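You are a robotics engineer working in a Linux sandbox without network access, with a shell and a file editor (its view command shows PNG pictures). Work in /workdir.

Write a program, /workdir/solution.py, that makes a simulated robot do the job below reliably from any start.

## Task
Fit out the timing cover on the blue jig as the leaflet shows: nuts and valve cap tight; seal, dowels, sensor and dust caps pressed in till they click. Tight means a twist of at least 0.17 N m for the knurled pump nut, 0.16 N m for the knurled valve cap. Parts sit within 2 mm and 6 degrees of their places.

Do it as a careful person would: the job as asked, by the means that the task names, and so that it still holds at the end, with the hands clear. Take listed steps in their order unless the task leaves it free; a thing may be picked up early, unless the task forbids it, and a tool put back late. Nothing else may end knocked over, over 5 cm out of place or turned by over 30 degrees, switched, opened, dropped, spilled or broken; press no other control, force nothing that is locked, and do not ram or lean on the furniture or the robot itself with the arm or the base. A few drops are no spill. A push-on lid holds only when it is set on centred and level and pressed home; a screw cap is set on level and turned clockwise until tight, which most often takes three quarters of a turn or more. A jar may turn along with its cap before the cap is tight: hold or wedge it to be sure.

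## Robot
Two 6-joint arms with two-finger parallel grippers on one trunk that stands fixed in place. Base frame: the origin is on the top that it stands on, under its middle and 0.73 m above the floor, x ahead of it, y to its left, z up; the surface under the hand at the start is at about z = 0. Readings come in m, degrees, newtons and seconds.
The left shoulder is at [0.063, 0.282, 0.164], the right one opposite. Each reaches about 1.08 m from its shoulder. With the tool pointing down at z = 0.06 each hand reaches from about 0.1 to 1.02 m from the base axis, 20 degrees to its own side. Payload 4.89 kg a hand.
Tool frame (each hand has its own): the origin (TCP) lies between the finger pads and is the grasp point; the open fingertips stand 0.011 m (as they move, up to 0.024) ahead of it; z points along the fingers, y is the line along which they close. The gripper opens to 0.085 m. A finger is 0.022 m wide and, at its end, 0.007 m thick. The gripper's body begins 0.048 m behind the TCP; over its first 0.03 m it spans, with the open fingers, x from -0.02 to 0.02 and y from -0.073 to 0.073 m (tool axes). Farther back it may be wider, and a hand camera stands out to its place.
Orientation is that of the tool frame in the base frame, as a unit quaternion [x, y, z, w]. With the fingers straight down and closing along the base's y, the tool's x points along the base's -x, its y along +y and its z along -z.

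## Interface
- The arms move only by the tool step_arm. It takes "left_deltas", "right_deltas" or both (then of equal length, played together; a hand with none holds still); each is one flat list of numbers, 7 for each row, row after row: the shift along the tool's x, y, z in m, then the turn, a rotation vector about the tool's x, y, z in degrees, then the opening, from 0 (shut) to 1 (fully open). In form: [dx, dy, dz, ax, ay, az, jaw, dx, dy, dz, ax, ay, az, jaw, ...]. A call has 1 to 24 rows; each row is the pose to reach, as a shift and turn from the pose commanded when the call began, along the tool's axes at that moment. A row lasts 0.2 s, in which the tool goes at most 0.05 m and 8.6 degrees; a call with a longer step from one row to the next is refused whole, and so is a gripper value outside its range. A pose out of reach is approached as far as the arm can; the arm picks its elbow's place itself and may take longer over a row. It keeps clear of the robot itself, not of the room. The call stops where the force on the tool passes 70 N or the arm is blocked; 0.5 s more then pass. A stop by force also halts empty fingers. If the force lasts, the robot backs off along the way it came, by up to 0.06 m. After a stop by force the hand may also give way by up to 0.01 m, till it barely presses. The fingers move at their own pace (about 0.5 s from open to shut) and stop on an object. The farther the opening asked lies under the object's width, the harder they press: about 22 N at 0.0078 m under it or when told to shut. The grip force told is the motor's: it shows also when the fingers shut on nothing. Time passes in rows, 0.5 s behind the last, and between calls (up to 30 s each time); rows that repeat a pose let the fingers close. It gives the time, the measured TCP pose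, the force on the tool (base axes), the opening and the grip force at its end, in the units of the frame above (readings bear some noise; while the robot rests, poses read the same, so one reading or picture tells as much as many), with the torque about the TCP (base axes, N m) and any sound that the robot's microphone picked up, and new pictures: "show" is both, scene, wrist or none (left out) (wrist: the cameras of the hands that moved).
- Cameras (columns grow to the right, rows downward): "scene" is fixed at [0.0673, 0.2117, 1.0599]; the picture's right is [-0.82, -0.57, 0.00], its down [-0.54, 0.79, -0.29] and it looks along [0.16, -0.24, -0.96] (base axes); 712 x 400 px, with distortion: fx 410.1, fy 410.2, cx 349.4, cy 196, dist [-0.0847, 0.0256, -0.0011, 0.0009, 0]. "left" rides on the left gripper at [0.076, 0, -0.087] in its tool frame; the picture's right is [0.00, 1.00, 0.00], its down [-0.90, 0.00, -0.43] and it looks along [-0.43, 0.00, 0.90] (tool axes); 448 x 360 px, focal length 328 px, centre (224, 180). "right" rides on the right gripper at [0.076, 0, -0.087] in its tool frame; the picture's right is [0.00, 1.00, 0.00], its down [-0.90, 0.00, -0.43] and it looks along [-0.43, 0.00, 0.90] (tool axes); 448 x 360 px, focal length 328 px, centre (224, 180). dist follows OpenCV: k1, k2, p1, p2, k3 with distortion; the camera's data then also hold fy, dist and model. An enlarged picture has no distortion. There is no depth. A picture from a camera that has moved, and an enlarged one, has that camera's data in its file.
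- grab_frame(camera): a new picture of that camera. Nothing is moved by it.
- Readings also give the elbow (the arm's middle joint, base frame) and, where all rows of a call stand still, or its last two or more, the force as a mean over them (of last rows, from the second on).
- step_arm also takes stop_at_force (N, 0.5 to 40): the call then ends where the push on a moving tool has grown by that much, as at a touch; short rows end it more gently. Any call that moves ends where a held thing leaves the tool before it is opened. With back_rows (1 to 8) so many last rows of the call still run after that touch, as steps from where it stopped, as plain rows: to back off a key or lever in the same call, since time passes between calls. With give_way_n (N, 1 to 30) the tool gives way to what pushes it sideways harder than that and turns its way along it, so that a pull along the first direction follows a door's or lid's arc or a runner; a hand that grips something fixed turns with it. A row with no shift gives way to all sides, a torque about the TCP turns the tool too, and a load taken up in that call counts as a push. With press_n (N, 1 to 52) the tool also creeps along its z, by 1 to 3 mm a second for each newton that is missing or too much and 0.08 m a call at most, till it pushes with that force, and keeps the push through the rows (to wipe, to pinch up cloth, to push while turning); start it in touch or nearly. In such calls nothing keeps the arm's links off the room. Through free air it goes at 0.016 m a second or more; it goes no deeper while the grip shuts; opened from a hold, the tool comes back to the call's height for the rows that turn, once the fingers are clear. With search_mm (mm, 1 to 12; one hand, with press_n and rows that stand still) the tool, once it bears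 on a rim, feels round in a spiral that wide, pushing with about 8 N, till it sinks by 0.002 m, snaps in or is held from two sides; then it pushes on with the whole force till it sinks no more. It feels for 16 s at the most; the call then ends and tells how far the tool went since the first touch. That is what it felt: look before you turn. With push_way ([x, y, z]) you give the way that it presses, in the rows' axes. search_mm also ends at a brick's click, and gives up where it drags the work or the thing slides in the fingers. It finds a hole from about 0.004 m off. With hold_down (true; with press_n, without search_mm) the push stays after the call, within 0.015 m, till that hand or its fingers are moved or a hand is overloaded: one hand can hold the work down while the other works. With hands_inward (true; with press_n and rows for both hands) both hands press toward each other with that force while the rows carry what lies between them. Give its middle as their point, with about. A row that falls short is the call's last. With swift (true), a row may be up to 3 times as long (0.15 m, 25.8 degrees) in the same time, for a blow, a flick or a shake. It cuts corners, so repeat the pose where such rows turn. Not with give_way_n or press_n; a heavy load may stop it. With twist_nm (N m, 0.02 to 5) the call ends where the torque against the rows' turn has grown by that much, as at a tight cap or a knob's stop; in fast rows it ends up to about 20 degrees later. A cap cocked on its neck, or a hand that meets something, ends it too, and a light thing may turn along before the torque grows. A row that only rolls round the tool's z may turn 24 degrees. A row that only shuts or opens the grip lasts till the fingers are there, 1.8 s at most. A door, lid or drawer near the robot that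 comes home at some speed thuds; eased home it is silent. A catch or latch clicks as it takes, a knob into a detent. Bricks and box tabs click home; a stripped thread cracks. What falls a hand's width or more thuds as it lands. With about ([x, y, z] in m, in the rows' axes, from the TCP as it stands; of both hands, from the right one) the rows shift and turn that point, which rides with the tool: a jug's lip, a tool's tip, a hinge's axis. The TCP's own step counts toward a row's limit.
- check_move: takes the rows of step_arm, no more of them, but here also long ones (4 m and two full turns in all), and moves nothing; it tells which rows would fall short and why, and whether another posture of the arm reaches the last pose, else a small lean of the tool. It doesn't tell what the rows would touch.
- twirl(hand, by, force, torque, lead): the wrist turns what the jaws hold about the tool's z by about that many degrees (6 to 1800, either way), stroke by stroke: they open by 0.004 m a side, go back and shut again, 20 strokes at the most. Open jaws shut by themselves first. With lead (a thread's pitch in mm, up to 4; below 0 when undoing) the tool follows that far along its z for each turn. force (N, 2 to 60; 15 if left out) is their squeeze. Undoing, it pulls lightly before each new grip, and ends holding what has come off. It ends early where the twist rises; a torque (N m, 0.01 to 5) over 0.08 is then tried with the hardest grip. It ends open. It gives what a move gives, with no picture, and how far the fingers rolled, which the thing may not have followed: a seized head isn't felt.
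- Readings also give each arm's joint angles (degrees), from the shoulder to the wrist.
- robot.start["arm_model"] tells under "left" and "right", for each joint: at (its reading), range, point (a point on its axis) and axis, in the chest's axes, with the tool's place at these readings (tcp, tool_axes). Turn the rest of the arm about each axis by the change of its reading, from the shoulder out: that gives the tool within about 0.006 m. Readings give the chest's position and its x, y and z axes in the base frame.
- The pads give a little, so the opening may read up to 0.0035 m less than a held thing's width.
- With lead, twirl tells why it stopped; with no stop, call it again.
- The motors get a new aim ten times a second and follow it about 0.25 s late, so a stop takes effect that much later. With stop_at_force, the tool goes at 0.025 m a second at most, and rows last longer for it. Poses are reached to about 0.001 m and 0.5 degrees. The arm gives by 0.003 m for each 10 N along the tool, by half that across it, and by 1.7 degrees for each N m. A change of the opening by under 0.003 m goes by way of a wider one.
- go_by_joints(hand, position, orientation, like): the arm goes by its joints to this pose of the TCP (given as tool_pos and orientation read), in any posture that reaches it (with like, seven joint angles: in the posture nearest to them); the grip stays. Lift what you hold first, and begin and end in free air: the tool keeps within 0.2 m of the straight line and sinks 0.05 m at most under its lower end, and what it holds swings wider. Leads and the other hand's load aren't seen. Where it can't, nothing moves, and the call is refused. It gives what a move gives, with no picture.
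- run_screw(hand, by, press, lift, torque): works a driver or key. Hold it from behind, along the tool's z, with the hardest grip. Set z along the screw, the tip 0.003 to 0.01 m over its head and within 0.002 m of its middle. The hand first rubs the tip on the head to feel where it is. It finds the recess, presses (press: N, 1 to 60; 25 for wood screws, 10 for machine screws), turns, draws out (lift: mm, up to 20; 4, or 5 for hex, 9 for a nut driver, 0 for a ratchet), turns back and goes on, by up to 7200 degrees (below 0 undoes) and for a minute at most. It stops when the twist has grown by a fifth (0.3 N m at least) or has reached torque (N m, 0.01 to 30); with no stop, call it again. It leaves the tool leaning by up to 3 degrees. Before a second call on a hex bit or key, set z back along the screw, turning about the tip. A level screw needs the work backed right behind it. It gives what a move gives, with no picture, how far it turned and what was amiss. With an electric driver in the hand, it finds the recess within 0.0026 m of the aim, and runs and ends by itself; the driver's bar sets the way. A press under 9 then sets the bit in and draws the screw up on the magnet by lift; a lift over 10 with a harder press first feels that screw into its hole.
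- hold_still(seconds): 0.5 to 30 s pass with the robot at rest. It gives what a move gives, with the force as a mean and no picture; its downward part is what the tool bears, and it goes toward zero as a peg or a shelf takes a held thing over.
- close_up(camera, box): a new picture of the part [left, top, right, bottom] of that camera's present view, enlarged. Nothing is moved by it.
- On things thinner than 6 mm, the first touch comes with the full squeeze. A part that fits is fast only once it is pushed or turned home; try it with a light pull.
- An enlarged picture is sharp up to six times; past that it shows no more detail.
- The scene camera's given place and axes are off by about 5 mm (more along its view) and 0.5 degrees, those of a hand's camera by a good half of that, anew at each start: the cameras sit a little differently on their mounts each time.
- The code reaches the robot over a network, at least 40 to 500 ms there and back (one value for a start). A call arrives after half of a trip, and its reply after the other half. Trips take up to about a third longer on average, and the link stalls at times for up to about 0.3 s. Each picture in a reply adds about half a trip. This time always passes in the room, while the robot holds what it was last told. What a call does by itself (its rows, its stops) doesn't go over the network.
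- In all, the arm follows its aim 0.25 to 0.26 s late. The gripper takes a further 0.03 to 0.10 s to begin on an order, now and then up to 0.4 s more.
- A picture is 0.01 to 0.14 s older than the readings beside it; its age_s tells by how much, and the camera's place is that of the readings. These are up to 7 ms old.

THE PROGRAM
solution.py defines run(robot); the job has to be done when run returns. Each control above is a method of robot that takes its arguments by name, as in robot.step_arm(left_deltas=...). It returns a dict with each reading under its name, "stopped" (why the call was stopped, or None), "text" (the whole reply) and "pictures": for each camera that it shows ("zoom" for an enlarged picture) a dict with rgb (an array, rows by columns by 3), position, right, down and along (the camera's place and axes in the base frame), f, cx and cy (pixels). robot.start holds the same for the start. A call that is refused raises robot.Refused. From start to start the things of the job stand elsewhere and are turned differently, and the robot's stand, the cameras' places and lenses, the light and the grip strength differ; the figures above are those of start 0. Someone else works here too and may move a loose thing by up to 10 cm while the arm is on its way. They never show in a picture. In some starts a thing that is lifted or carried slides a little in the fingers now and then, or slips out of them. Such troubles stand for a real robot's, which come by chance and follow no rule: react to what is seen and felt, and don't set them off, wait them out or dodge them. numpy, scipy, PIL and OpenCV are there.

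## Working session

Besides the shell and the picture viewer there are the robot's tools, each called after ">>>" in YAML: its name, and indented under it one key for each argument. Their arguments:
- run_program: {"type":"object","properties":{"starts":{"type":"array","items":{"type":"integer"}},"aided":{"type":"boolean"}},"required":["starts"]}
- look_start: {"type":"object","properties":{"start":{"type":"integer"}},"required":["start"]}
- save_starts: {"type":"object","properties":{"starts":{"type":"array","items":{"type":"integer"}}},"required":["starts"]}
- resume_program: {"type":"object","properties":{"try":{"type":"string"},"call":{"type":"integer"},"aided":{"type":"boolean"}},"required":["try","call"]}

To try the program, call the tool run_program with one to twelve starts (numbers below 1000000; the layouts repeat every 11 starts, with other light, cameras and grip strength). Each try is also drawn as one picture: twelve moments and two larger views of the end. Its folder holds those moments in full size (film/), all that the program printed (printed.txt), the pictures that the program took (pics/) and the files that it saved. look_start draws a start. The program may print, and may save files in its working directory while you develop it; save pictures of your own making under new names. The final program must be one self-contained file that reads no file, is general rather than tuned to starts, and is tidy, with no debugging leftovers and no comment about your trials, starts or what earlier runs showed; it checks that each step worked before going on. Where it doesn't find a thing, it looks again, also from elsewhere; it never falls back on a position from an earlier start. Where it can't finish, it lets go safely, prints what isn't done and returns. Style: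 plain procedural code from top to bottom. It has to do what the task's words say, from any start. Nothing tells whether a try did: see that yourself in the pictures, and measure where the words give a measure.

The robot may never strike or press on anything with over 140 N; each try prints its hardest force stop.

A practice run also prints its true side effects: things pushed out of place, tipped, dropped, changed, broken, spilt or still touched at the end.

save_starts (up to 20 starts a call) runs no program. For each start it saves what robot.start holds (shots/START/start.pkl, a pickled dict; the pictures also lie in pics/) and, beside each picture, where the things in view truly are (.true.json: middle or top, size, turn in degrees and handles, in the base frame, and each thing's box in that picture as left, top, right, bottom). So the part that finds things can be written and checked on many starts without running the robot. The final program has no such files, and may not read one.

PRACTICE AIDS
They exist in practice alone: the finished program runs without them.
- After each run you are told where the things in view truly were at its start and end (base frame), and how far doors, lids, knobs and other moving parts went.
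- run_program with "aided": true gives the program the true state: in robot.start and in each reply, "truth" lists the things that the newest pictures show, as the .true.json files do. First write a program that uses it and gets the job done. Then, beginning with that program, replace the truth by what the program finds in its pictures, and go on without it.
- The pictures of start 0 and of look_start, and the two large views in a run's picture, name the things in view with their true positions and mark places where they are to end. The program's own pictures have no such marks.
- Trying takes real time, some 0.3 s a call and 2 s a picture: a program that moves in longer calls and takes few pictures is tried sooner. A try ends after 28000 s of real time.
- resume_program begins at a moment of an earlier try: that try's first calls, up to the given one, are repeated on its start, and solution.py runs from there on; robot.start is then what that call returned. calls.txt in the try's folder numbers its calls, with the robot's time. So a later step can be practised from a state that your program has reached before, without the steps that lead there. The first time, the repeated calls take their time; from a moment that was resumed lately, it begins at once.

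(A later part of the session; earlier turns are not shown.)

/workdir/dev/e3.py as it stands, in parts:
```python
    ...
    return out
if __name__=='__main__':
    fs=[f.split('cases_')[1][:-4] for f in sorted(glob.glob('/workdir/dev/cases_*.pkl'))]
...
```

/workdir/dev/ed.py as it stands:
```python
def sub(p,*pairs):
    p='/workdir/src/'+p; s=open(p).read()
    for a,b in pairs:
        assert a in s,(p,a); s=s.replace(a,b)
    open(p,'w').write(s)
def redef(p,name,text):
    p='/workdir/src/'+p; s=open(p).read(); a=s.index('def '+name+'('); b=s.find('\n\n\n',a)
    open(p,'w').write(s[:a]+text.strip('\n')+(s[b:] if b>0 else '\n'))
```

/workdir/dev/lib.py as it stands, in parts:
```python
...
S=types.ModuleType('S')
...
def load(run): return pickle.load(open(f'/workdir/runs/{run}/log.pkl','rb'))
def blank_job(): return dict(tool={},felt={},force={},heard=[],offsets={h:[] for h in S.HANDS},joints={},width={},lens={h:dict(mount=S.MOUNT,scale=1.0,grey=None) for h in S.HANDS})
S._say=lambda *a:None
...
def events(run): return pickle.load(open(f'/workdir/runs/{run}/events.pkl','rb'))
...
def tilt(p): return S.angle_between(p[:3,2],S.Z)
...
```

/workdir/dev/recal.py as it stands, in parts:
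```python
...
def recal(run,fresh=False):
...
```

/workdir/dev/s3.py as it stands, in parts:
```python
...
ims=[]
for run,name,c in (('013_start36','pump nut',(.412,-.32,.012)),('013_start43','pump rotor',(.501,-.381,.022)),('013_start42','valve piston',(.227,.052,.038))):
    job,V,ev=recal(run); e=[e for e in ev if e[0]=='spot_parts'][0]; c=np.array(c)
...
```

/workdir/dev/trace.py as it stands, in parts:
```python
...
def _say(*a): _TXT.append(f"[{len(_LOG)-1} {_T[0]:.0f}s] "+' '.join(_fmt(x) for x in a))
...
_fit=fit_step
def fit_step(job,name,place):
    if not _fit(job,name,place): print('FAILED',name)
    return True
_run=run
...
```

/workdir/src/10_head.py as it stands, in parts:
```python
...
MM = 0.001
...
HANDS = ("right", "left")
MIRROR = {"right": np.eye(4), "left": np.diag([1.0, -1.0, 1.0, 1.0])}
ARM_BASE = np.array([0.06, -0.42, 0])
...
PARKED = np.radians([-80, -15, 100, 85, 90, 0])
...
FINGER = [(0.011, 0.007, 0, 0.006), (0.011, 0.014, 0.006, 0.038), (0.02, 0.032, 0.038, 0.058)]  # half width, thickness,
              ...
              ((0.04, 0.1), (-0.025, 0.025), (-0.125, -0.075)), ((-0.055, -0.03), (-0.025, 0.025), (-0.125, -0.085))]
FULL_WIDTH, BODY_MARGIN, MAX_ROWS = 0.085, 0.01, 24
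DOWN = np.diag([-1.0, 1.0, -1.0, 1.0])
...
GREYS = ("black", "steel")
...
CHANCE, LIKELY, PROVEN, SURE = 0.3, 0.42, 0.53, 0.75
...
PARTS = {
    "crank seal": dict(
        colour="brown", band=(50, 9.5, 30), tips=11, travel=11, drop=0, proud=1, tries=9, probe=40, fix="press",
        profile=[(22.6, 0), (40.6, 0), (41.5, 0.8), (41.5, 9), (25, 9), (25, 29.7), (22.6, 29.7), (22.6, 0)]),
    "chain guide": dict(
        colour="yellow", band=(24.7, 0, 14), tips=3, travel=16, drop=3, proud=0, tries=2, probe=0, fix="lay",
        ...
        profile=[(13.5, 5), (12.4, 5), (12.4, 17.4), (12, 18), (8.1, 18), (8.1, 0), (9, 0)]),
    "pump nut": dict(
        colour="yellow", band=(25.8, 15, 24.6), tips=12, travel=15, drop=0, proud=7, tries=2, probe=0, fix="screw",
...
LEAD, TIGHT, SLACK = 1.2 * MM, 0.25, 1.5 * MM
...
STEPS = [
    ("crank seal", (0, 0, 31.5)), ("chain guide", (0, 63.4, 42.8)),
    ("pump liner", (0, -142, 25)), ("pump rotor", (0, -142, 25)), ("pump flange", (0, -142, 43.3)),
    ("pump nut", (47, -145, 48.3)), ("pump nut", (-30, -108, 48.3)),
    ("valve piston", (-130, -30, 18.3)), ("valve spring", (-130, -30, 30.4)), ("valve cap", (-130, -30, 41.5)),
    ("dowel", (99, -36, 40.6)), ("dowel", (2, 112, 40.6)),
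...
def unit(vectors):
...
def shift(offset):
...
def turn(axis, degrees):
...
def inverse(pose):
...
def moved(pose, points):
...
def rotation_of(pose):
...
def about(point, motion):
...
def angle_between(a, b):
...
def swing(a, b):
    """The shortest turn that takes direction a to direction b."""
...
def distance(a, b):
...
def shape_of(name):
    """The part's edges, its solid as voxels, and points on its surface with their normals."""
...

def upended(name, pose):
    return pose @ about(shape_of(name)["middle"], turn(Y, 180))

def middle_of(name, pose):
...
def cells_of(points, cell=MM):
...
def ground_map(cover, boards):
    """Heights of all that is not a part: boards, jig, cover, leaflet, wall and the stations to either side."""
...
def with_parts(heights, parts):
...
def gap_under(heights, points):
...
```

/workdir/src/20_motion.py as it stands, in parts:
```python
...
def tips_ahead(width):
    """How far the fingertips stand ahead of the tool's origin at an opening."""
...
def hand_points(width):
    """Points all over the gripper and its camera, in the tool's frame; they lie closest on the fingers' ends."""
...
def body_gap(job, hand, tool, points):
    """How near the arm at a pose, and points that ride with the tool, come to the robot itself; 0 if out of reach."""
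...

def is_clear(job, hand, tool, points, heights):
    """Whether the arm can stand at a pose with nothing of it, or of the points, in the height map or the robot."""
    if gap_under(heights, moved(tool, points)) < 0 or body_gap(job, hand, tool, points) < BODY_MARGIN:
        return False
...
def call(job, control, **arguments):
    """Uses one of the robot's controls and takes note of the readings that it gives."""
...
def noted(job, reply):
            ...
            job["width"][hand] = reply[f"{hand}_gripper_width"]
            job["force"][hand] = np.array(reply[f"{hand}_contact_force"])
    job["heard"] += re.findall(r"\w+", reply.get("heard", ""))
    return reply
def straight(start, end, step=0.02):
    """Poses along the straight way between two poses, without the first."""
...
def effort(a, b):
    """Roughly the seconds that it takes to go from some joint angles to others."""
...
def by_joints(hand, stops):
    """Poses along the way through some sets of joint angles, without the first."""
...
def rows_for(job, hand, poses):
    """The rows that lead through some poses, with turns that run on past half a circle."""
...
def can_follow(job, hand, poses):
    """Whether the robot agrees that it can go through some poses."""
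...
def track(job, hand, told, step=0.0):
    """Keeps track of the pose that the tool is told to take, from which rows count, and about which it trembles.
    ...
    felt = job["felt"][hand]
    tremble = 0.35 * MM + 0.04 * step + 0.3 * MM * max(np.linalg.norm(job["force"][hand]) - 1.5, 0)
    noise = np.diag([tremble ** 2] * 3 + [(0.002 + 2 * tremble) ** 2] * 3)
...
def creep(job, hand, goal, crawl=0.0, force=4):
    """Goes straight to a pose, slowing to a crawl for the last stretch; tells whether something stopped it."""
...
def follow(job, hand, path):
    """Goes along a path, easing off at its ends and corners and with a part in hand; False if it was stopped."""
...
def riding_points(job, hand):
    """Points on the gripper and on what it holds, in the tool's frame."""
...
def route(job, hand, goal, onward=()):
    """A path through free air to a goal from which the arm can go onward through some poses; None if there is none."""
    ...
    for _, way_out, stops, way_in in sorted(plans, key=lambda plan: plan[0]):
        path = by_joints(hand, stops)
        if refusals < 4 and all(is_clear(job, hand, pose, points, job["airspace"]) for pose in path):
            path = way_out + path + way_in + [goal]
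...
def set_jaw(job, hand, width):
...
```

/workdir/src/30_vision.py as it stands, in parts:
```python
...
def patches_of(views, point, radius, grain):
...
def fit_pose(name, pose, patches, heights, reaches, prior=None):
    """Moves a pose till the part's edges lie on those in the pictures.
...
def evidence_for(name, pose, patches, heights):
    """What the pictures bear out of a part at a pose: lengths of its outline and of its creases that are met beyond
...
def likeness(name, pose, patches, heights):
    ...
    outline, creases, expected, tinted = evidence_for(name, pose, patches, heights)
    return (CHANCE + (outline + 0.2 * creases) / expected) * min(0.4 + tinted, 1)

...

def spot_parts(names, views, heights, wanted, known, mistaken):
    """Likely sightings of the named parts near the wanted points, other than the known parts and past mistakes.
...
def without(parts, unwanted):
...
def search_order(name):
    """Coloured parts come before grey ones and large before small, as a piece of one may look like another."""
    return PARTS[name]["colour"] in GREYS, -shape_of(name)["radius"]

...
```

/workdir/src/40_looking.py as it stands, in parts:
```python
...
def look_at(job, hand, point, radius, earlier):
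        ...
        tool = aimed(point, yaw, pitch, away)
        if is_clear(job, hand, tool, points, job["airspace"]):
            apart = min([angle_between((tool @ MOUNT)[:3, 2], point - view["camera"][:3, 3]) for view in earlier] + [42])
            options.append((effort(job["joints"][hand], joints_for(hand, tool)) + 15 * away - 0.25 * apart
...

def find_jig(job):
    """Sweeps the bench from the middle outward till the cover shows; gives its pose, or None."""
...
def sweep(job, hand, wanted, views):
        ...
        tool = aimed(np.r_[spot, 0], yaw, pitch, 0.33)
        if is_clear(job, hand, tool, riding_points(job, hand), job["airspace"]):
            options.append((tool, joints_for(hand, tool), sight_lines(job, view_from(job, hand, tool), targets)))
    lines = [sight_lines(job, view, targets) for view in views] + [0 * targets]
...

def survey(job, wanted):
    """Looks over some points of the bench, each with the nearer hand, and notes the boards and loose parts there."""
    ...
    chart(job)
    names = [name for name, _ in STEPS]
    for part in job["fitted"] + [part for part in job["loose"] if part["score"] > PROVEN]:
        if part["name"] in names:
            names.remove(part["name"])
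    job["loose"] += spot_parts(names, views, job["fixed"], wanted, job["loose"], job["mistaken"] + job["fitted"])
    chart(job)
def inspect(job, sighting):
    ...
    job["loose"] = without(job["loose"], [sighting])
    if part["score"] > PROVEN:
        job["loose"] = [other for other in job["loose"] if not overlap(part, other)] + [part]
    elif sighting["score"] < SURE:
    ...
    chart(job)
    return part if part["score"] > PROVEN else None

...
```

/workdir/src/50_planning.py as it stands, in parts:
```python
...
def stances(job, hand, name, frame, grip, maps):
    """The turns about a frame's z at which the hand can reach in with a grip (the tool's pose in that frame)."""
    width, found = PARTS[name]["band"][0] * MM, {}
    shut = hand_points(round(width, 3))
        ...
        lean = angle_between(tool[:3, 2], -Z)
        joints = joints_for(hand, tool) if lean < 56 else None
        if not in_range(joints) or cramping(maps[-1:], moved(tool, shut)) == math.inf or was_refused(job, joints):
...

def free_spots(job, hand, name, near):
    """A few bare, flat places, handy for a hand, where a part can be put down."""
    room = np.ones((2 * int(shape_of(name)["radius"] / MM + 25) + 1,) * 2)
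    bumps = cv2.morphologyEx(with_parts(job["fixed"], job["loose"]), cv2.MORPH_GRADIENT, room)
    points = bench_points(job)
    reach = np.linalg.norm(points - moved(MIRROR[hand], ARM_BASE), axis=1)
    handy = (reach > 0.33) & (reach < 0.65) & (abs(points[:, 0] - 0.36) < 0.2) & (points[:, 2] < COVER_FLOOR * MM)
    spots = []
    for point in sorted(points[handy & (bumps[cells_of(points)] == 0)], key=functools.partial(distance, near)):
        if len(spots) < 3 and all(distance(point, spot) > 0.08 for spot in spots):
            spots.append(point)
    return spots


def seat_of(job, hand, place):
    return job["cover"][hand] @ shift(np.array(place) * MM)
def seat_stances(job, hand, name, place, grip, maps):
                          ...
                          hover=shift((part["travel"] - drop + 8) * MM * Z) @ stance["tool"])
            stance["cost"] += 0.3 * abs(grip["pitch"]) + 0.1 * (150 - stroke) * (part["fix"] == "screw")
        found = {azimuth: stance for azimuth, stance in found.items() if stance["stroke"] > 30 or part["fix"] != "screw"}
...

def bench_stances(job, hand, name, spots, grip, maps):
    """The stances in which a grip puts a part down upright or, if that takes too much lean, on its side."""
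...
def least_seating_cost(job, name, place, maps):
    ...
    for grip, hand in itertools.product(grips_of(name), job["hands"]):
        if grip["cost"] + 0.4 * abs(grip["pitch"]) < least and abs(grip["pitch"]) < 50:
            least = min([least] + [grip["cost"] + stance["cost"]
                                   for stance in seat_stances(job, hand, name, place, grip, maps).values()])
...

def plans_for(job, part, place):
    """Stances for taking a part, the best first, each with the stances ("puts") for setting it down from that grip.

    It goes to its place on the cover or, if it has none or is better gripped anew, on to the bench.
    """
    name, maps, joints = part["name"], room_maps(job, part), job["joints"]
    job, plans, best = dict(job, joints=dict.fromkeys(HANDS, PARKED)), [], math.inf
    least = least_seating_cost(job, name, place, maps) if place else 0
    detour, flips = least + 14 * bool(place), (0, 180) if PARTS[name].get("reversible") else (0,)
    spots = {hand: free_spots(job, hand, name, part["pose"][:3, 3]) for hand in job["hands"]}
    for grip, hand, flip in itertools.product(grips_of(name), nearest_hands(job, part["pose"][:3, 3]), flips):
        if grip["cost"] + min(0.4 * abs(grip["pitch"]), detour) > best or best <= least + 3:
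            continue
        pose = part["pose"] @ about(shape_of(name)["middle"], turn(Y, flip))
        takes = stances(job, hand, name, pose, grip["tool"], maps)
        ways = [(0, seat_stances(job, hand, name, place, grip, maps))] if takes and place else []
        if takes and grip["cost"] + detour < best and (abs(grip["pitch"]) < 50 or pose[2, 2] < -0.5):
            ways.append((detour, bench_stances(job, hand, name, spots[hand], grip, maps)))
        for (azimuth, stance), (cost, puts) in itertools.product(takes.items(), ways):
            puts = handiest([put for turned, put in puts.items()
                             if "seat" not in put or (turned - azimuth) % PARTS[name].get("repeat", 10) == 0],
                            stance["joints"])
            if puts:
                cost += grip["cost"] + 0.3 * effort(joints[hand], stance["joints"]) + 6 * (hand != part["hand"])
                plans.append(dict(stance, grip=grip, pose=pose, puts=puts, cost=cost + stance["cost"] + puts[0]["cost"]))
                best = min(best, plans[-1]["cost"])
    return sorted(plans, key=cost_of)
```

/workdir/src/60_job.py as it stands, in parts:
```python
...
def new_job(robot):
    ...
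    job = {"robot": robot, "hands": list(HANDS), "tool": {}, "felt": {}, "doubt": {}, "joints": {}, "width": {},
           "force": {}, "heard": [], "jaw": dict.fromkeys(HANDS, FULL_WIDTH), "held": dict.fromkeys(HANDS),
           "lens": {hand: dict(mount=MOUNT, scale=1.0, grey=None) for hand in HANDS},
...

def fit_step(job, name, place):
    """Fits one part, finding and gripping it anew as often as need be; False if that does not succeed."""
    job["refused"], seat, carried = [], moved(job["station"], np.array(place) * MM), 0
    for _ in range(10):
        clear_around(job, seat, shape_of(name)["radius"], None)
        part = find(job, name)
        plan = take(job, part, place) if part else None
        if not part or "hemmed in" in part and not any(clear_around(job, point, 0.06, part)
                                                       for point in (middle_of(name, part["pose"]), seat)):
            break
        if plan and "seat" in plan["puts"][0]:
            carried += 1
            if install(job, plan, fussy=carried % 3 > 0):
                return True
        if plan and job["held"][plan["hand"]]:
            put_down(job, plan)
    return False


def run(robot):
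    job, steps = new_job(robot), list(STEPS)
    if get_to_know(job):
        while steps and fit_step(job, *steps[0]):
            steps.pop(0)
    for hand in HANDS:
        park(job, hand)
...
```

```bash
cd /workdir/dev && python - <<'E'
from recal import *
run,name,c='013_start36','pump nut',np.array((.412,-.32,.012))
job,V,ev=recal(run); e=[e for e in ev if e[0]=='spot_parts'][0]
job.update(fitted=[],loose=[]); S.chart(job); first=[e for e in ev if e[0]=='find_jig'][0][2]; H=job['fixed']
views=[v for v in V if first<=v['call']<e[1]]
p=S.locate(name,views,H,c,.02); r=S.shape_of(name)['radius']; print(p['score'],S.hover_of(name,p['pose'],H))
for v in sorted(views,key=lambda v:S.distance(v['camera'][:3,3],c)):
    P=S.patches_of([v],c,.05,r/25)
    if P: print(v['call'],v['hand'],round(S.distance(v['camera'][:3,3],c),2),np.round(S.evidence_for(name,p['pose'],P,H),2),round(S.likeness(name,p['pose'],P,H),2))
E
```

```text
0.451486245769988 -0.000929156310382805
61 right 0.28 [ 35.29  18.89 147.11   0.91] 0.57
113 left 0.29 [ 27.39  29.95 107.84   0.81] 0.61
18 right 0.3 [ 19.38  21.19 144.97   0.97] 0.46
67 right 0.32 [ 34.93  46.29 128.75   0.86] 0.64
39 right 0.34 [-19.28   0.    64.25   0.  ] 0.0
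12 right 0.34 [ 26.89  16.26 109.69   0.99] 0.57
24 right 0.34 [ 12.13  21.07 111.19   0.97] 0.45
9 right 0.36 [ 20.16  17.83 114.07   0.99] 0.51
110 left 0.37 [-11.57   0.    38.55   0.  ] 0.0
27 right 0.39 [-1.96  5.49 34.41  0.76] 0.27
15 right 0.4 [-10.65   0.    35.5    0.  ] 0.0
48 right 0.42 [23.87 17.33 96.54  0.91] 0.58
64 right 0.43 [-11.06   0.    36.87   0.  ] 0.0
36 right 0.46 [ 4.73  7.55 39.49  0.92] 0.46
45 right 0.46 [-11.39   0.    37.98   0.  ] 0.0
100 left 0.61 [-8.83  0.   29.42  0.  ] 0.0
```

```bash
cd /workdir && for r in runs/013_*; do echo $(awk '/>> fit_step dust cap/,0' $r/trace.txt | grep -E "\] (top|stop|searched|>>)|heard|press_n': 25" | sed -E "s/^\[[^]]*\] //; s/>>.*/|/; s/.*press_n': 25.*heard: (\w+).*/P:\1/; s/.*press_n': 25.*/P/; s/.*heard: (\w+).*/\1/; s/(stop|searched) \[.*, (.*)\]/\1 \2/; s/top (-?[0-9]\.[0-9]).*/\1/" ); done; cat /tmp/s1a.out /tmp/s1b.out
```

```text
| s1.2 1.1 P:snap -0.3 -0.3 | s-1.8 0.3 P:snap -0.7 -0.7
| s-1.5 0.7 P:snap -0.2 -0.2 | s-1.6 snap 0.9 P 0.9 0.9
| s-1.4 1.1 P:snap -0.1 -0.1 | s-1.5 0.9 P:snap -0.1 -0.1
| s-1.5 snap 1.0 P 0.8 0.8 | s5.1 snap searched -3.3 -0.3 P -0.3 -0.3
| s-1.6 snap 1.0 P 1.0 1.0 | s-1.5 1.0 P:snap -0.2 -0.2
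| s-1.6 snap 0.8 P 0.8 0.8 | s5.1 searched -1.5 snap 0.8 P 0.8 0.8
| s4.7 snap searched -2.6 -0.3 P -0.3 -0.3 | s1.9 snap searched -2.5 -0.2 P -0.2 -0.2
| s-1.7 snap 0.7 P 0.7 0.7 | s-1.4 0.8 P:snap -0.0 -0.0
| s5.0 searched -1.4 0.7 P:snap -0.5 -0.5 | s-1.6 snap 0.9 P 0.9 0.9
013_start36 layout 3 36 views 37s
    BAD pump liner    0.57 [ 348. -234.   36.] T6 | knurled pump nut d110 T90
    ok 15 scores [0.45 0.56 0.63 0.64 0.69]
013_start42 layout 9 31 views 16s
    ok 15 scores [0.59 0.65 0.75 0.76 0.77]
007_start31 layout 9 32 views 63s
    BAD pump liner    0.54 [347. -34.  38.] T4 | pump liner d112 T0
    MISS blued dowel [0.331, 0.502, 0.013] 0
    ok 14 scores [0.61 0.71 0.72 0.72 0.75]
```

```bash
cd /workdir/dev && python - <<'E'
from ed import *
sub('30_vision.py',("""    return (CHANCE + (outline + 0.2 * creases) / expected) * min(0.4 + tinted, 1)""",
"""    return (CHANCE + (outline + 0.2 * creases) / expected) * min(0.4 + tinted, 1 if is_grey(name) else 1.15)"""),
("""    return PARTS[name]["colour"] in GREYS, -shape_of(name)["radius"]""","""    return is_grey(name), -shape_of(name)["radius"]"""))
sub('10_head.py',('''def upended(name, pose):''','''def is_grey(name):
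    return PARTS[name]["colour"] in GREYS


def width_of(name):
    return PARTS[name]["band"][0] * MM


def upended(name, pose):'''),("tries=9,","tries=3,"))
sub('20_motion.py',
('''def is_clear(job, hand, tool, points, heights):''','''def is_clear(job, hand, tool, points, heights, margin=BODY_MARGIN):'''),
('body_gap(job, hand, tool, points) < BODY_MARGIN:','body_gap(job, hand, tool, points) < margin:'),
('''            job["force"][hand] = np.array(reply[f"{hand}_contact_force"])
''','''            job["load"][hand] = np.r_[reply[f"{hand}_contact_force"], reply[f"{hand}_torque"]]
'''),
('np.linalg.norm(job["force"][hand])','np.linalg.norm(job["load"][hand][:3])'),
('''        path = by_joints(hand, stops)
        if refusals < 4 and all(is_clear(job, hand, pose, points, job["airspace"]) for pose in path):''',
'''        path, margin = by_joints(hand, stops), (1 + refusals) * BODY_MARGIN
        if refusals < 5 and all(is_clear(job, hand, pose, points, job["airspace"], margin) for pose in path):'''))
redef('20_motion.py','play','''
def play(job, hand, poses, jaws=(), **options):
    """Goes through poses in one call, a row for each; the first rows may have openings of their own."""
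    rows, felt = rows_for(job, hand, poses), job["felt"][hand]
    rows[:len(jaws), 6] = np.array(jaws) / FULL_WIDTH
    reply = call(job, "step_arm", **{f"{hand}_deltas": rows.ravel().tolist()}, **options)
    poses = [job["tool"][hand]] + poses
    if "press_n" in options or reply["stopped"] and "row's line" not in reply["text"]:
        track(job, hand, None)
    elif reply["stopped"]:
        line = [pose for a, b in zip(poses, poses[1:]) for pose in straight(a, b, 0.2 * MM)]
        track(job, hand, min(line, key=lambda pose: distance(pose[:3, 3], job["felt"][hand][:3, 3])))
        way = unit((poses[-1] - poses[0])[:3, 3])
        job["doubt"][hand][:3, :3] += np.outer(way, way) * (0.4 * MM) ** 2
    elif np.array_equal(felt, job["felt"][hand]):
        job["tool"][hand] = poses[-1]
    else:
        track(job, hand, poses[-1], distance(poses[-1][:3, 3], poses[-4:][0][:3, 3]) / 2)
    return reply
''')
sub('40_looking.py',
('''        if is_clear(job, hand, tool, points, job["airspace"]):
            apart''','''        if is_clear(job, hand, tool, points, job["airspace"], 3 * BODY_MARGIN):
            apart'''),
('''        if is_clear(job, hand, tool, riding_points(job, hand), job["airspace"]):
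            options.append((tool, joints''','''        if is_clear(job, hand, tool, riding_points(job, hand), job["airspace"], 3 * BODY_MARGIN):
            options.append((tool, joints'''),
('''    names = [name for name, _ in STEPS]
    for part in job["fitted"] + [part for part in job["loose"] if part["score"] > PROVEN]:
        if part["name"] in names:
            names.remove(part["name"])
''','''    names = still_needed(job)
    for part in job["loose"]:
        if part["name"] in names and part["score"] > PROVEN:
            names.remove(part["name"])
'''),
('''def survey(job, wanted):''','''def still_needed(job):
    return [name for name, _ in STEPS[len(job["fitted"]):]]


def survey(job, wanted):'''),
('''    if part["score"] > PROVEN:
        job["loose"] = [other''','''    proven = part["score"] > PROVEN and not any(other["name"] == name and overlap(part, other) for other in job["fitted"])
    if proven:
        job["loose"] = [other'''),
('''    return part if part["score"] > PROVEN else None''','''    return part if proven else None'''))
redef('50_planning.py','free_spots','''
def free_spots(job, hand, name, near):
    """A few bare, flat places, handy for a hand, where a part can be put down."""
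    flat = cv2.morphologyEx(with_parts(job["fixed"], job["loose"]), cv2.MORPH_GRADIENT, np.ones((3, 3))) == 0
    points = bench_points(job)
    reach = np.linalg.norm(points - moved(MIRROR[hand], ARM_BASE), axis=1)
    handy = (reach > 0.28) & (reach < 0.7) & (abs(points[:, 0] - 0.35) < 0.18) & (points[:, 2] < 16 * MM)
    room = handy * cv2.distanceTransform(np.uint8(flat), cv2.DIST_L2, 5)[cells_of(points)] * MM
    roomy = handy & (room >= min(shape_of(name)["radius"] + 30 * MM, room.max() - 5 * MM))
    spots = []
    for point in sorted(points[roomy], key=functools.partial(distance, near)):
        if len(spots) < 3 and all(distance(point, spot) > 0.08 for spot in spots):
            spots.append(point)
    return spots
''')
redef('50_planning.py','bench_stances','''
def resting(name, grip):
    """How a grip puts a part down on the origin: upright or, if that takes too much lean, on its side."""
    attitude = turn(Y, -90 * np.sign(grip["pitch"]) * (abs(grip["pitch"]) > STEEP))
    points = moved(attitude, shape_of(name)["surface"][:3000])
    return shift(-np.r_[points[:, :2].mean(0), points[:, 2].min()]) @ attitude


def bench_stances(job, hand, name, spots, grip, maps):
    """The stances in which a grip puts a part down at the first of some spots that allows it."""
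    for spot in spots:
        found = stances(job, hand, name, shift(spot), resting(name, grip) @ grip["tool"], maps)
        if found:
            return {azimuth: dict(stance, spot=spot, hover=shift(0.02 * Z) @ stance["tool"])
                    for azimuth, stance in found.items()}
    return {}


def with_way_on(job, hand, name, grip, puts, maps):
    """Those stances for laying a part on its side from which it can next be stood up; all of them if there is none."""
    azimuths = set()
    for pitch, half in itertools.product((45, -45), (0, 180)):
        tool = next(other["tool"] for other in grips_of(name) if other["pitch"] == pitch)
        spot = next(iter(puts.values()))["spot"]
        azimuths.update(stances(job, hand, name, shift(spot), resting(name, grip) @ turn(Z, half) @ tool, maps))
    return {azimuth: put for azimuth, put in puts.items() if azimuth in azimuths} or puts
''')
sub('50_planning.py',('''and abs(grip["pitch"]) < 50:
            least''','''and abs(grip["pitch"]) < STEEP:
            least'''),("if lean < 56 else","if lean < STEEP else"),('width, found = PARTS[name]["band"][0] * MM, {}','width, found = width_of(name), {}'))
sub('10_head.py',("FULL_WIDTH, BODY_MARGIN, MAX_ROWS = 0.085, 0.01, 24","FULL_WIDTH, BODY_MARGIN, MAX_ROWS, STEEP = 0.085, 0.01, 24, 56"))
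redef('50_planning.py','plans_for','''
def plans_for(job, part, place):
    """Stances for taking a part, the best first, each with the stances ("puts") for setting it down from that grip.

    It goes to its place on the cover or, if it has none or is better gripped anew, on to the bench.
    """
    name, maps, joints = part["name"], room_maps(job, part), job["joints"]
    job = dict(job, joints=dict.fromkeys(HANDS, PARKED), loose=without(job["loose"], [part]))
    least, plans, best = least_seating_cost(job, name, place, maps) if place else 0, [], math.inf
    poses = [part["pose"]] + [upended(name, part["pose"])] * PARTS[name].get("reversible", False)
    spots = {hand: free_spots(job, hand, name, part["pose"][:3, 3]) for hand in job["hands"]}
    for grip, hand, pose in itertools.product(grips_of(name), nearest_hands(job, part["pose"][:3, 3]), poses):
        detour = least + 14 * bool(place) + 25 * (abs(grip["pitch"]) > STEEP and pose[2, 2] > -0.5)
        if grip["cost"] + min(0.4 * abs(grip["pitch"]), detour) > best or best <= least + 3:
            continue
        takes = stances(job, hand, name, pose, grip["tool"], maps)
        ways = [(0, seat_stances(job, hand, name, place, grip, maps))] if takes and place else []
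        if takes and grip["cost"] + detour < best:
            ways.append((detour, bench_stances(job, hand, name, spots[hand], grip, maps)))
        for (azimuth, stance), (cost, puts) in itertools.product(takes.items(), ways):
            puts = handiest([put for turned, put in puts.items()
                             if "seat" not in put or (turned - azimuth) % PARTS[name].get("repeat", 10) == 0],
                            stance["joints"])
            if puts:
                cost += grip["cost"] + stance["cost"] + puts[0]["cost"] + 6 * (hand != part["hand"])
                cost += 0.3 * effort(joints[hand], stance["joints"])
                plans.append(dict(stance, grip=grip, pose=pose, puts=puts, cost=cost))
                best = min(best, cost)
    return sorted(plans, key=cost_of)
''')
E
cat > ../src/55_handling.py <<'E'


# ----------------------------------------------------------------------------------------------------- handling

def over(job, hand, tool, way=Z):
    """The nearest pose in free air that lies some way up from a pose."""
    points = moved(tool, riding_points(job, hand))
    rises = (rise for rise in np.arange(5, 150, 4) * MM if gap_under(job["airspace"], points + rise * way) > MM)
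    return shift(next(rises, 0.15) * way) @ tool


def approach(job, options):
    """Brings a hand to hover at the first of some stances that the robot accepts; gives that stance, or None."""
    patience = len(job["refused"]) + 8
    for stance in options:
        hand, hover = stance["hand"], stance["hover"]
        if len(job["refused"]) < patience and not was_refused(job, stance["joints"]):
            job["jaw"][use(job, hand)] = 0 if job["held"][hand] else stance["opening"]
            entry = max((over(job, hand, hover, way) for way in (Z, -hover[:3, 2])),
                        key=functools.partial(elbow_room, job, hand))
            path = route(job, hand, entry, [hover, stance["tool"]])
            if path:
                return stance if follow(job, hand, path) and not creep(job, hand, hover) else None
            job["refused"].append(stance["joints"])
    return None


def elbow_room(job, hand, tool):
    return min(body_gap(job, hand, tool, riding_points(job, hand)), 4 * BODY_MARGIN)


def withdraw(job, hand, back):
    """Draws the tool back a little and then into free air, upward or along itself; False if something held it."""
    tool, paths = job["tool"][hand], []
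    for share, way in [(1, Z)] + [(share, -tool[:3, 2]) for share in (1, 0.3, 0)]:
        clear = shift(share * back) @ tool
        paths.append(straight(tool, clear, 4 * MM) + straight(clear, over(job, hand, clear, way)))
    paths[:2] = sorted(paths[:2], key=lambda path: -elbow_room(job, hand, path[-1]))
    for path in paths:
        if min(elbow_room(job, hand, pose) for pose in path) == 4 * BODY_MARGIN or can_follow(job, hand, path):
            break
    return not play(job, hand, path[:MAX_ROWS], stop_at_force=12)["stopped"]


def shut(job, hand, name, tool):
    """Shuts the fingers on a part at a pose of the tool, so that they meet it softly; False if they do not hold it."""
    job["jaw"][hand] = 0
    play(job, hand, [tool] * 4, [width_of(name) + 3 * MM, width_of(name) - 1.5 * MM])
    return has_hold(job, hand, name)


def has_hold(job, hand, name):
    return job["jaw"][hand] == 0 and abs(job["width"][hand] + MM - width_of(name)) < 3.5 * MM


def let_go(job, hand, opening):
    """Opens the fingers and draws the hand away from what they held."""
    job["held"][hand] = None
    set_jaw(job, hand, opening)
    withdraw(job, hand, -0.025 * job["tool"][hand][:3, 2])


def pick_up(job, part, plan):
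    """From where it hovers, the hand takes a part and lifts it into free air; False if it does not hold it then."""
    hand, name = plan["hand"], part["name"]
    middle, radius = middle_of(name, plan["pose"]), shape_of(name)["radius"]
    patches = patches_of([take_view(job, hand, middle, radius + 10 * MM)], middle, radius + 10 * MM, radius / 40)
    pose = fit_pose(name, plan["pose"], patches, job["fixed"], (4, 3, 2, 2),
                    (plan["pose"], np.diag([1 / MM, 1 / MM, 50 / MM, 3000, 3000, 100])))
    tool = pose @ inverse(plan["pose"]) @ plan["tool"]
    if likeness(name, pose, patches, job["fixed"]) < 0.55 * part["score"]:
        return False
    if not creep(job, hand, tool) and shut(job, hand, name, tool):
        offset = (inverse(job["felt"][hand]) @ tool)[:3, 3] * (1, 0, 1)
        job["held"][hand] = dict(name=name, pose=shift(offset) @ inverse(tool) @ pose)
        job["loose"] = without(job["loose"], [part])
        chart(job)
        if withdraw(job, hand, 0.02 * Z) and has_hold(job, hand, name):
            return True
        job["loose"].append(part)
        chart(job)
        if has_hold(job, hand, name):
            creep(job, hand, tool, 5 * MM, 2)
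    if job["width"][hand] > 3 * MM:
        job["refused"].append(plan["joints"])
    let_go(job, hand, plan["opening"])
    return False


def take(job, part, place):
    """Picks a part up by the best plan that the robot accepts; gives that plan, or None if the part is not in hand."""
    for _ in range(3):
        plans = plans_for(job, part, place)
        plan = approach(job, plans)
        if plan:
            return plan if pick_up(job, part, plan) else None
        if not plans:
            part["hemmed in"] = True
            break
    return None


def put_down(job, plan):
    """Sets the held part down at a bare place; if it has slipped out of the fingers, notes where to look for it."""
    hand, held = plan["hand"], job["held"][plan["hand"]]
    name, grip, put = held["name"], dict(plan["grip"]), None
    if abs(grip["pitch"]) < STEEP:
        grip["tool"] = inverse(held["pose"])
    for spot in free_spots(job, hand, name, job["tool"][hand][:3, 3]):
        if has_hold(job, hand, name) and not put:
            maps = room_maps(job, None)
            puts = bench_stances(job, hand, name, [spot], grip, maps)
            if puts and abs(grip["pitch"]) > STEEP:
                puts = with_way_on(job, hand, name, grip, puts, maps)
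            put = approach(job, handiest(puts.values(), job["joints"][hand]))
    if has_hold(job, hand, name):
        tool = job["tool"][hand]
        rest = put["tool"] if put else shift(-gap_under(job["fixed"], moved(tool, riding_points(job, hand))) * Z) @ tool
        creep(job, hand, shift(-8 * MM * Z) @ rest, 14 * MM, 2)
        job["loose"].append(dict(name=name, pose=job["tool"][hand] @ held["pose"], score=1.0))
        chart(job)
    job["last seen"][name] = job["tool"][hand][:3, 3]
    let_go(job, hand, (put or plan)["opening"])


def check_hold(job, hand):
    """Looks how the held part sits between the fingers and notes it; False if it had better be gripped anew.

    The fingers' pads leave it free to slide, to swing about the line between them and, if round, to turn on its axis.
    """
    held = job["held"][hand]
    name, radius = held["name"], shape_of(held["name"])["radius"]
    middle = middle_of(name, job["felt"][hand] @ held["pose"])
    view = take_view(job, hand, middle, radius + 10 * MM)
    coarse, sharp = (patches_of([view], middle, radius + 20 * MM, radius / count) for count in (30, 90))
    (x, y, z), axis = view["tool"][:3, :3].T, (view["tool"] @ held["pose"])[:3, 2]
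    firmness = np.zeros((6, 6))
    firmness[:3, :3] = x / MM, 10 * y / MM, 3 * z / MM
    firmness[3:, 3:] = 300 * np.cross(y, axis), 20 * y, (300 if "azimuths" in PARTS[name] else 6) * axis
    fits = []
    for slide in (0, 3 * MM, -3 * MM):
        guess = view["tool"] @ shift(slide * X) @ held["pose"]
        pose = fit_pose(name, guess, coarse, job["fixed"], (3, 3, 2, 2), (guess, firmness))
        pose = fit_pose(name, pose, sharp, job["fixed"], (5, 4, 3, 2, 2), (guess, firmness))
        fits.append((likeness(name, pose, coarse, job["fixed"]) + 0.1 * (not slide), inverse(view["tool"]) @ pose))
    score, pose = max(fits, key=lambda fit: fit[0])
    _say("hold", score, (middle_of(name, pose) - middle_of(name, held["pose"])) * 1000, np.degrees(rotation_of(pose @ inverse(held["pose"]))))
    measured = "holes" in PARTS[name] and score > PROVEN
    steady = (distance(middle_of(name, pose), middle_of(name, held["pose"])) < 1.8 * MM
              and angle_between(pose[:3, 2], held["pose"][:3, 2]) < 4)
    if measured or score > LIKELY and not steady:
        held["pose"] = pose
    return measured or steady and score > CHANCE


def push_down(job, hand, force, **options):
    """Presses straight down with a force."""
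    play(job, hand, [job["tool"][hand]] * 6, press_n=force, push_way=(-job["tool"][hand][2, :3]).tolist(), **options)


def set_in(job, hand, put):
    """Lowers the held part into its seat; False if it stays out.

    Where it catches, it is lifted and tried again a little to one side, and then the tool feels round for the way in.
    """
    name, held = job["held"][hand]["name"], job["held"][hand]["pose"]
    part, pose = PARTS[name], put["tool"] @ held
    seated = shift((put["seat"] - pose)[:3, 3]) @ about(pose[:3, 3], swing(pose[:3, 2], Z)) @ put["tool"]
    seated = put["seat"] @ inverse(held) if "holes" in part else seated
    stop = put["drop"] + part["proud"] * MM
    for count in range(part["tries"] + 2):
        goal = shift(moved(turn(Z, 137.5 * count), 0.35 * MM * math.sqrt(count) * X)) @ seated
        creep(job, hand, shift((part["travel"] + 3) * MM * Z) @ goal, force=10 if count else 3)
        creep(job, hand, shift((stop if put["drop"] else stop - 3 * MM) * Z) @ goal, 1.0, 3)
        _say("stop", (job["felt"][hand] - shift(stop * Z) @ seated)[:3, 3] * 1000)
        if count >= part["tries"] and has_hold(job, hand, name) and (job["felt"][hand] - seated)[2, 3] > stop + SLACK:
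            push_down(job, hand, 10, search_mm=3)
            _say("searched", (job["felt"][hand] - shift(stop * Z) @ seated)[:3, 3] * 1000)
        if not has_hold(job, hand, name) or (job["felt"][hand] - seated)[2, 3] < stop + SLACK:
            return True
    return False


def screw_home(job, hand, name, put):
    """Turns a part clockwise on its thread, stroke by stroke, till it twice resists the twist; False if it does not."""
    start, pace = shift((job["felt"][hand] - put["tool"])[2, 3] * Z) @ put["tool"], 7.5
    for _ in range(3600 // put["stroke"]):
        if not has_hold(job, hand, name):
            break
        stroke = [shift(-LEAD * angle / 360 * Z) @ about(put["seat"][:3, 3], turn(Z, -angle)) @ start
                  for angle in np.arange(pace, put["stroke"] + 1, pace)[:20]]
        stopped = play(job, hand, stroke, twist_nm=TIGHT + np.clip(job["load"][hand][5], 0, 0.15))["stopped"]
        resisted = "torque" in (stopped or "")
        if resisted and pace < 2:
            return True
        done = angle_between(start[:3, 1], job["tool"][hand][:3, 1])
        start = shift(max(-LEAD * done / 360, (put["tool"] - start)[2, 3]) * Z) @ start
        job["jaw"][hand] = put["opening"]
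        play(job, hand, [job["tool"][hand]] * 2 + stroke[:int(done / pace)][::-1] + [start] * 2)
        shut(job, hand, name, start)
        pace = 1.5 if resisted else 7.5
    return False


def has_clicked(job):
    return [sound for sound in job["heard"] if sound in ("snap", "pop")][-1:] == ["snap"]


def feel_top(job, hand, name, puts):
    """Touches a part in its seat with the fingertips and presses it home if need be; gives how high it then stands."""
    part, shape, options = PARTS[name], shape_of(name), []
    opening, pressed = part["probe"] * MM, part["fix"] == "press"
    for put in puts:
        tool = shift(moved(put["seat"], shape["height"] * Z) - put["tool"][:3, 3]) @ put["tool"]
        x, y, z = moved(inverse(tool) @ put["seat"], shape["surface"]).T
        under = (abs(x) < FINGER[0][0]) & (abs(y) > opening / 2) & (abs(y) < opening / 2 + FINGER[0][1])
        tool = tool @ shift((z[under].min() - tips_ahead(opening)) * Z)
        options.append(dict(put, tool=tool, hover=shift((part["travel"] + 6) * MM * Z) @ tool, opening=opening))
    stance = approach(job, handiest(options, job["joints"][hand]))
    if not stance:
        withdraw(job, hand, 0.01 * Z)
        return math.inf
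    creep(job, hand, shift((3 if pressed else -4) * MM * Z) @ stance["tool"], 8 * MM, 3)
    for force in (25, 35, 45) if pressed else (10,):
        excess = (job["felt"][hand] - stance["tool"])[2, 3]
        _say("top", excess * 1000)
        if (excess > SLACK or pressed and not has_clicked(job)) and -3 * MM < excess < (9 if pressed else 4) * MM:
            push_down(job, hand, force)
            play(job, hand, straight(job["tool"][hand], shift(5 * MM * Z) @ job["felt"][hand], 3 * MM))
            creep(job, hand, shift(-4 * MM * Z) @ stance["tool"], 8 * MM, 3)
    excess = (job["felt"][hand] - stance["tool"])[2, 3]
    withdraw(job, hand, 0.01 * Z)
    return excess


def make_fast(job, hand, name, put, puts):
    """Screws or presses home the part in its seat, lets go and feels whether it is in; False if not, or not fast."""
    fix = PARTS[name]["fix"]
    for tries_left in (2, 1, 0):
        tight = fix != "screw" or screw_home(job, hand, name, put)
        let_go(job, hand, put["opening"])
        excess = feel_top(job, hand, name, puts)
        if abs(excess) < 2 * MM and tight and (fix != "press" or has_clicked(job)):
            return True
        on_thread = fix == "screw" and -2 * MM < excess < (PARTS[name]["proud"] + 2) * MM
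        put = approach(job, puts) if on_thread and tries_left else None
        if not put:
            break
        if not creep(job, hand, shift(excess * Z) @ put["tool"]):
            shut(job, hand, name, job["tool"][hand])
    return False


def install(job, plan, fussy):
    """Carries the held part to its seat, makes it fast and checks it; False if it is not in and fast after that.

    While fussy, it does not set in a part that has slid in the fingers. One that has slipped out right over its seat
    may have gone in all the same.
    """
    hand, name = plan["hand"], job["held"][plan["hand"]]["name"]
    put, job["heard"] = approach(job, plan["puts"]), []
    part = dict(name=name, pose=plan["puts"][0]["seat"], score=1.0)
    if not has_hold(job, hand, name):
        if distance((job["tool"][hand] @ job["held"][hand]["pose"])[:2, 3], part["pose"][:2, 3]) > 5 * MM:
            return False
    elif not put or not check_hold(job, hand) and fussy:
        return False
    elif not set_in(job, hand, put):
        withdraw(job, hand, PARTS[name]["travel"] * MM * Z)
        check_hold(job, hand)
        return False
    job["loose"].append(part)
    chart(job)
    if not make_fast(job, hand, name, put or plan["puts"][0], plan["puts"]):
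        return False
    job["fitted"].append(part)
    job["loose"] = [other for other in job["loose"] if other["name"] in still_needed(job) and not overlap(part, other)]
    chart(job)
    return True
E
python - <<'E'
from ed import *
sub('60_job.py',('"force": {}','"load": {}'))
redef('60_job.py','fit_step','''
def fit_step(job, name, place):
    """Fits one part, finding and gripping it anew as often as need be; False if that does not succeed."""
    job["refused"], seat, carried, dead_ends = [], moved(job["station"], np.array(place) * MM), 0, 0
    for _ in range(14):
        clear_around(job, seat, shape_of(name)["radius"], None)
        part = find(job, name)
        if not part:
            break
        plan = take(job, part, place)
        if plan and "seat" in plan["puts"][0]:
            carried += 1
            if install(job, plan, fussy=carried % 3 > 0):
                return True
        if plan and job["held"][plan["hand"]]:
            put_down(job, plan)
        if "hemmed in" in part and not any(clear_around(job, point, 0.06, part)
                                           for point in (middle_of(name, part["pose"]), seat)):
            job["loose"], job["refused"], dead_ends = without(job["loose"], [part]), [], dead_ends + 1
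            job["mistaken"].append(part)
            job["last seen"][name] = part["pose"][:3, 3]
            if dead_ends == 3:
                break
    return False
''')
E
sed -i "s/tool={},felt={},force={}/tool={},felt={},load={}/" lib.py
python - <<'E'
p='/workdir/dev/trace.py'; s=open(p).read()
s=s.replace("    if not _fit(job,name,place): print('FAILED',name)\n","    if not _fit(job,name,place): print('FAILED',name); job['fitted'].append(dict(name='dowel',pose=shift((.7,1.3,0)),score=1.))\n")
open(p,'w').write(s)
E
cat /tmp/s1a.out /tmp/s1b.out; grep -E "^\[(65[6-9]|68[6-9]) " ../runs/012_start33/trace.txt | cut -c1-50,110-250 | head -0; python show.py 012_start33 656 660 | cut -c1-120
```

```text
013_start36 layout 3 36 views 37s
    BAD pump liner    0.57 [ 348. -234.   36.] T6 | knurled pump nut d110 T90
    ok 15 scores [0.45 0.56 0.63 0.64 0.69]
013_start42 layout 9 31 views 16s
    ok 15 scores [0.59 0.65 0.75 0.76 0.77]
007_start31 layout 9 32 views 63s
    BAD pump liner    0.54 [347. -34.  38.] T4 | pump liner d112 T0
    MISS blued dowel [0.331, 0.502, 0.013] 0
    ok 14 scores [0.61 0.71 0.72 0.72 0.75]
007_start22 layout 0 34 views 44s
    ok 15 scores [0.52 0.64 0.67 0.72 0.73]
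656 1354 {'stop_at_force': 3} [ 448.1 -129.7   94.2] F [-1.1  0.3  0.1] T [-0.04, 0.01, 0.01] w0.0 j6 -47 left joints al
657 1356 {'press_n': 25} [ 448.2 -130.    89.3] F [-3.1  4.8 25.3] T [0.14, 0.15, -0.03] w0.0 j6 -47 left joints allow a
658 1358  [ 448.2 -129.9   89.3] F [-3.4  3.1 14.8] T [0.14, 0.13, 0.01] w0.0 j6 -47 left joints allow a turn about the 
659 1359 {'stop_at_force': 3} [ 448.5 -131.1   89.7] F [-0.3  1.3  1.6] T [0.0, 0.0, 0.0] w0.0 j6 -47 left joints allow 
660 1360 {'stop_at_force': 12} [ 450.7 -131.6  105.8] F [ 0.   0.1 -0.2] T [-0.01, 0.01, 0.0] w0.0 j6 -47 left joints al
```

```bash
cd /workdir/dev && python - <<'E'
from ed import *
sub('55_handling.py',("""shift(5 * MM * Z) @ job["felt"][hand], 3 * MM))""","""shift((force / 2 + 3) * MM * Z) @ job["felt"][hand], 4 * MM))"""))
E
pgrep -af s1.py; cat > t8.py <<'E'
"""t8.py RUN:call ... replans from the state before a plans_for event"""
from lib import *
def state(run,call,name='plans_for'):
    e=[e for e in events(run) if e[0]==name and e[2]>=call][0]; job=e[3]; job['load']=job.get('load') or {h:np.zeros(6) for h in S.HANDS}
    job['ground']=S.ground_map(job['station'],job['boards']); S.chart(job); return job,e
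def show(job,part,place):
    t=time.time(); plans=S.plans_for(job,part,place); t=time.time()-t
    if not plans: return print(part['name'],'NO PLAN',f'{t:.0f}s')
    p=plans[0]; q=p['puts'][0]
    print(f"{part['name']} T{tilt(part['pose']):.0f} {p['hand']} pitch {p['grip']['pitch']} grip {p['grip']['cost']:.0f} lean {S.angle_between(p['tool'][:3,2],-S.Z):.0f} open {p['opening']*1000:.0f} gap {S.body_gap(job,p['hand'],p['tool'],S.hand_points(.03))*1000:.0f} put {q['cost']:.0f} {'seat' if 'seat' in q else np.round(q['spot']*1000)} total {p['cost']:.0f} n{len(plans)} {t:.0f}s"); return p
if __name__=='__main__':
  for spec in sys.argv[1:]:
    run,call=spec.replace('_','_start').split(':'); job,e=state(run,int(call)); part,place=e[4]
    part=min(job['loose'],key=lambda p:S.distance(p['pose'][:3,3],part['pose'][:3,3])); print(spec,end=' '); p=show(job,part,place)
    if p and abs(p['grip']['pitch'])>56:
        maps=S.room_maps(job,part); puts=S.bench_stances(job,p['hand'],part['name'],[p['puts'][0]['spot']],p['grip'],maps); print('   way on',len(puts),len(S.with_way_on(job,p['hand'],part['name'],p['grip'],puts,maps)))
E
python t8.py 013_36:764 013_37:431 013_52:172 012_38:266 013_37:523
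```

```text
013_36:764 valve cap T87 right pitch 60 grip 18 lean 27 open 50 gap 116 put 3 [ 480. -440.   15.] total 64 n297 28s
   way on 31 21
013_37:431 pump nut NO PLAN 14s
013_52:172 chain guide T12 left pitch -45 grip 16 lean 35 open 39 gap 32 put 22 seat total 42 n14 1s
012_38:266 pump flange T17 right pitch -45 grip 18 lean 30 open 39 gap 44 put 21 seat total 43 n164 5s
013_37:523 valve cap T180 right pitch -135 grip 33 lean 45 open 50 gap 65 put 6 [ 340. -560.    0.] total 58 n624 19s
   way on 3 3
```

```bash
cd /workdir/dev && python - <<'E'
from ed import *
sub('50_planning.py',('stance["cost"] += 0.3 * abs(grip["pitch"])','stance["cost"] += 0.4 * abs(grip["pitch"])'),('0.4 * abs(grip["pitch"]) < least','0.5 * abs(grip["pitch"]) < least'),('min(0.4 * abs(grip["pitch"]), detour)','min(0.5 * abs(grip["pitch"]), detour)'))
E
sleep 400; cat /tmp/s1a.out /tmp/s1b.out | tail -n +12
```

```text
007_start30 layout 8 32 views 56s
    ok 15 scores [0.48 0.66 0.71 0.73 0.73]
007_start29 layout 7 33 views 29s
    ok 15 scores [0.67 0.69 0.7  0.71 0.73]
013_start40 layout 7 34 views 25s
    BAD pump liner    0.57 [ 348. -184.   36.] T6 | pump rotor d120 T0
    ok 15 scores [0.62 0.62 0.66 0.66 0.68]
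013_start37 layout 4 33 views 29s
    ok  valve cap     0.99 [ 339. -566.   13.] T0 | knurled valve cap d1 T180
    ok 15 scores [0.57 0.62 0.63 0.68 0.68]
007_start25 layout 3 31 views 33s
    ok 15 scores [0.49 0.68 0.75 0.75 0.75]
007_start26 layout 4 36 views 43s
    ok  valve cap     0.98 [ 338. -566.   13.] T0 | knurled valve cap d1 T180
    ok 15 scores [0.58 0.64 0.65 0.66 0.71]
013_start43 layout 10 34 views 274s
    ok  valve cap     0.71 [ 172. -177.   18.] T17 | knurled valve cap d2 T31
    ok 15 scores [0.5  0.65 0.66 0.69 0.71]
013_start34 layout 1 28 views 25s
    BAD valve cap     0.57 [466. 285.  24.] T9 | pump liner d6 T19
    ok 15 scores [0.54 0.66 0.69 0.69 0.74]
013_start35 layout 2 35 views 18s
    BAD pump liner    0.63 [ 348. -235.   37.] T6 | pump rotor d126 T0
    MISS pump liner [0.483, -0.34, 0.022] 32
    ok 14 scores [0.67 0.72 0.73 0.74 0.79]
013_start39 layout 6 36 views 35s
    ok 15 scores [0.57 0.59 0.61 0.68 0.71]
013_start52 layout 8 32 views 35s
    ok 15 scores [0.56 0.59 0.61 0.62 0.71]
012_start33 layout 0 33 views 19s
    ok 15 scores [0.63 0.65 0.67 0.71 0.72]
012_start38 layout 5 33 views 239s
    ok 15 scores [0.58 0.67 0.76 0.78 0.78]
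012_start41 layout 8 33 views 45s
    ok 15 scores [0.52 0.6  0.63 0.64 0.66]
007_start23 layout 1 27 views 16s
    ok  pump liner    0.54 [465. 287.  14.] T6 | pump liner d4 T19
    ok 15 scores [0.54 0.63 0.68 0.69 0.71]
007_start24 layout 2 35 views 19s
    ok 15 scores [0.59 0.61 0.66 0.67 0.71]
```

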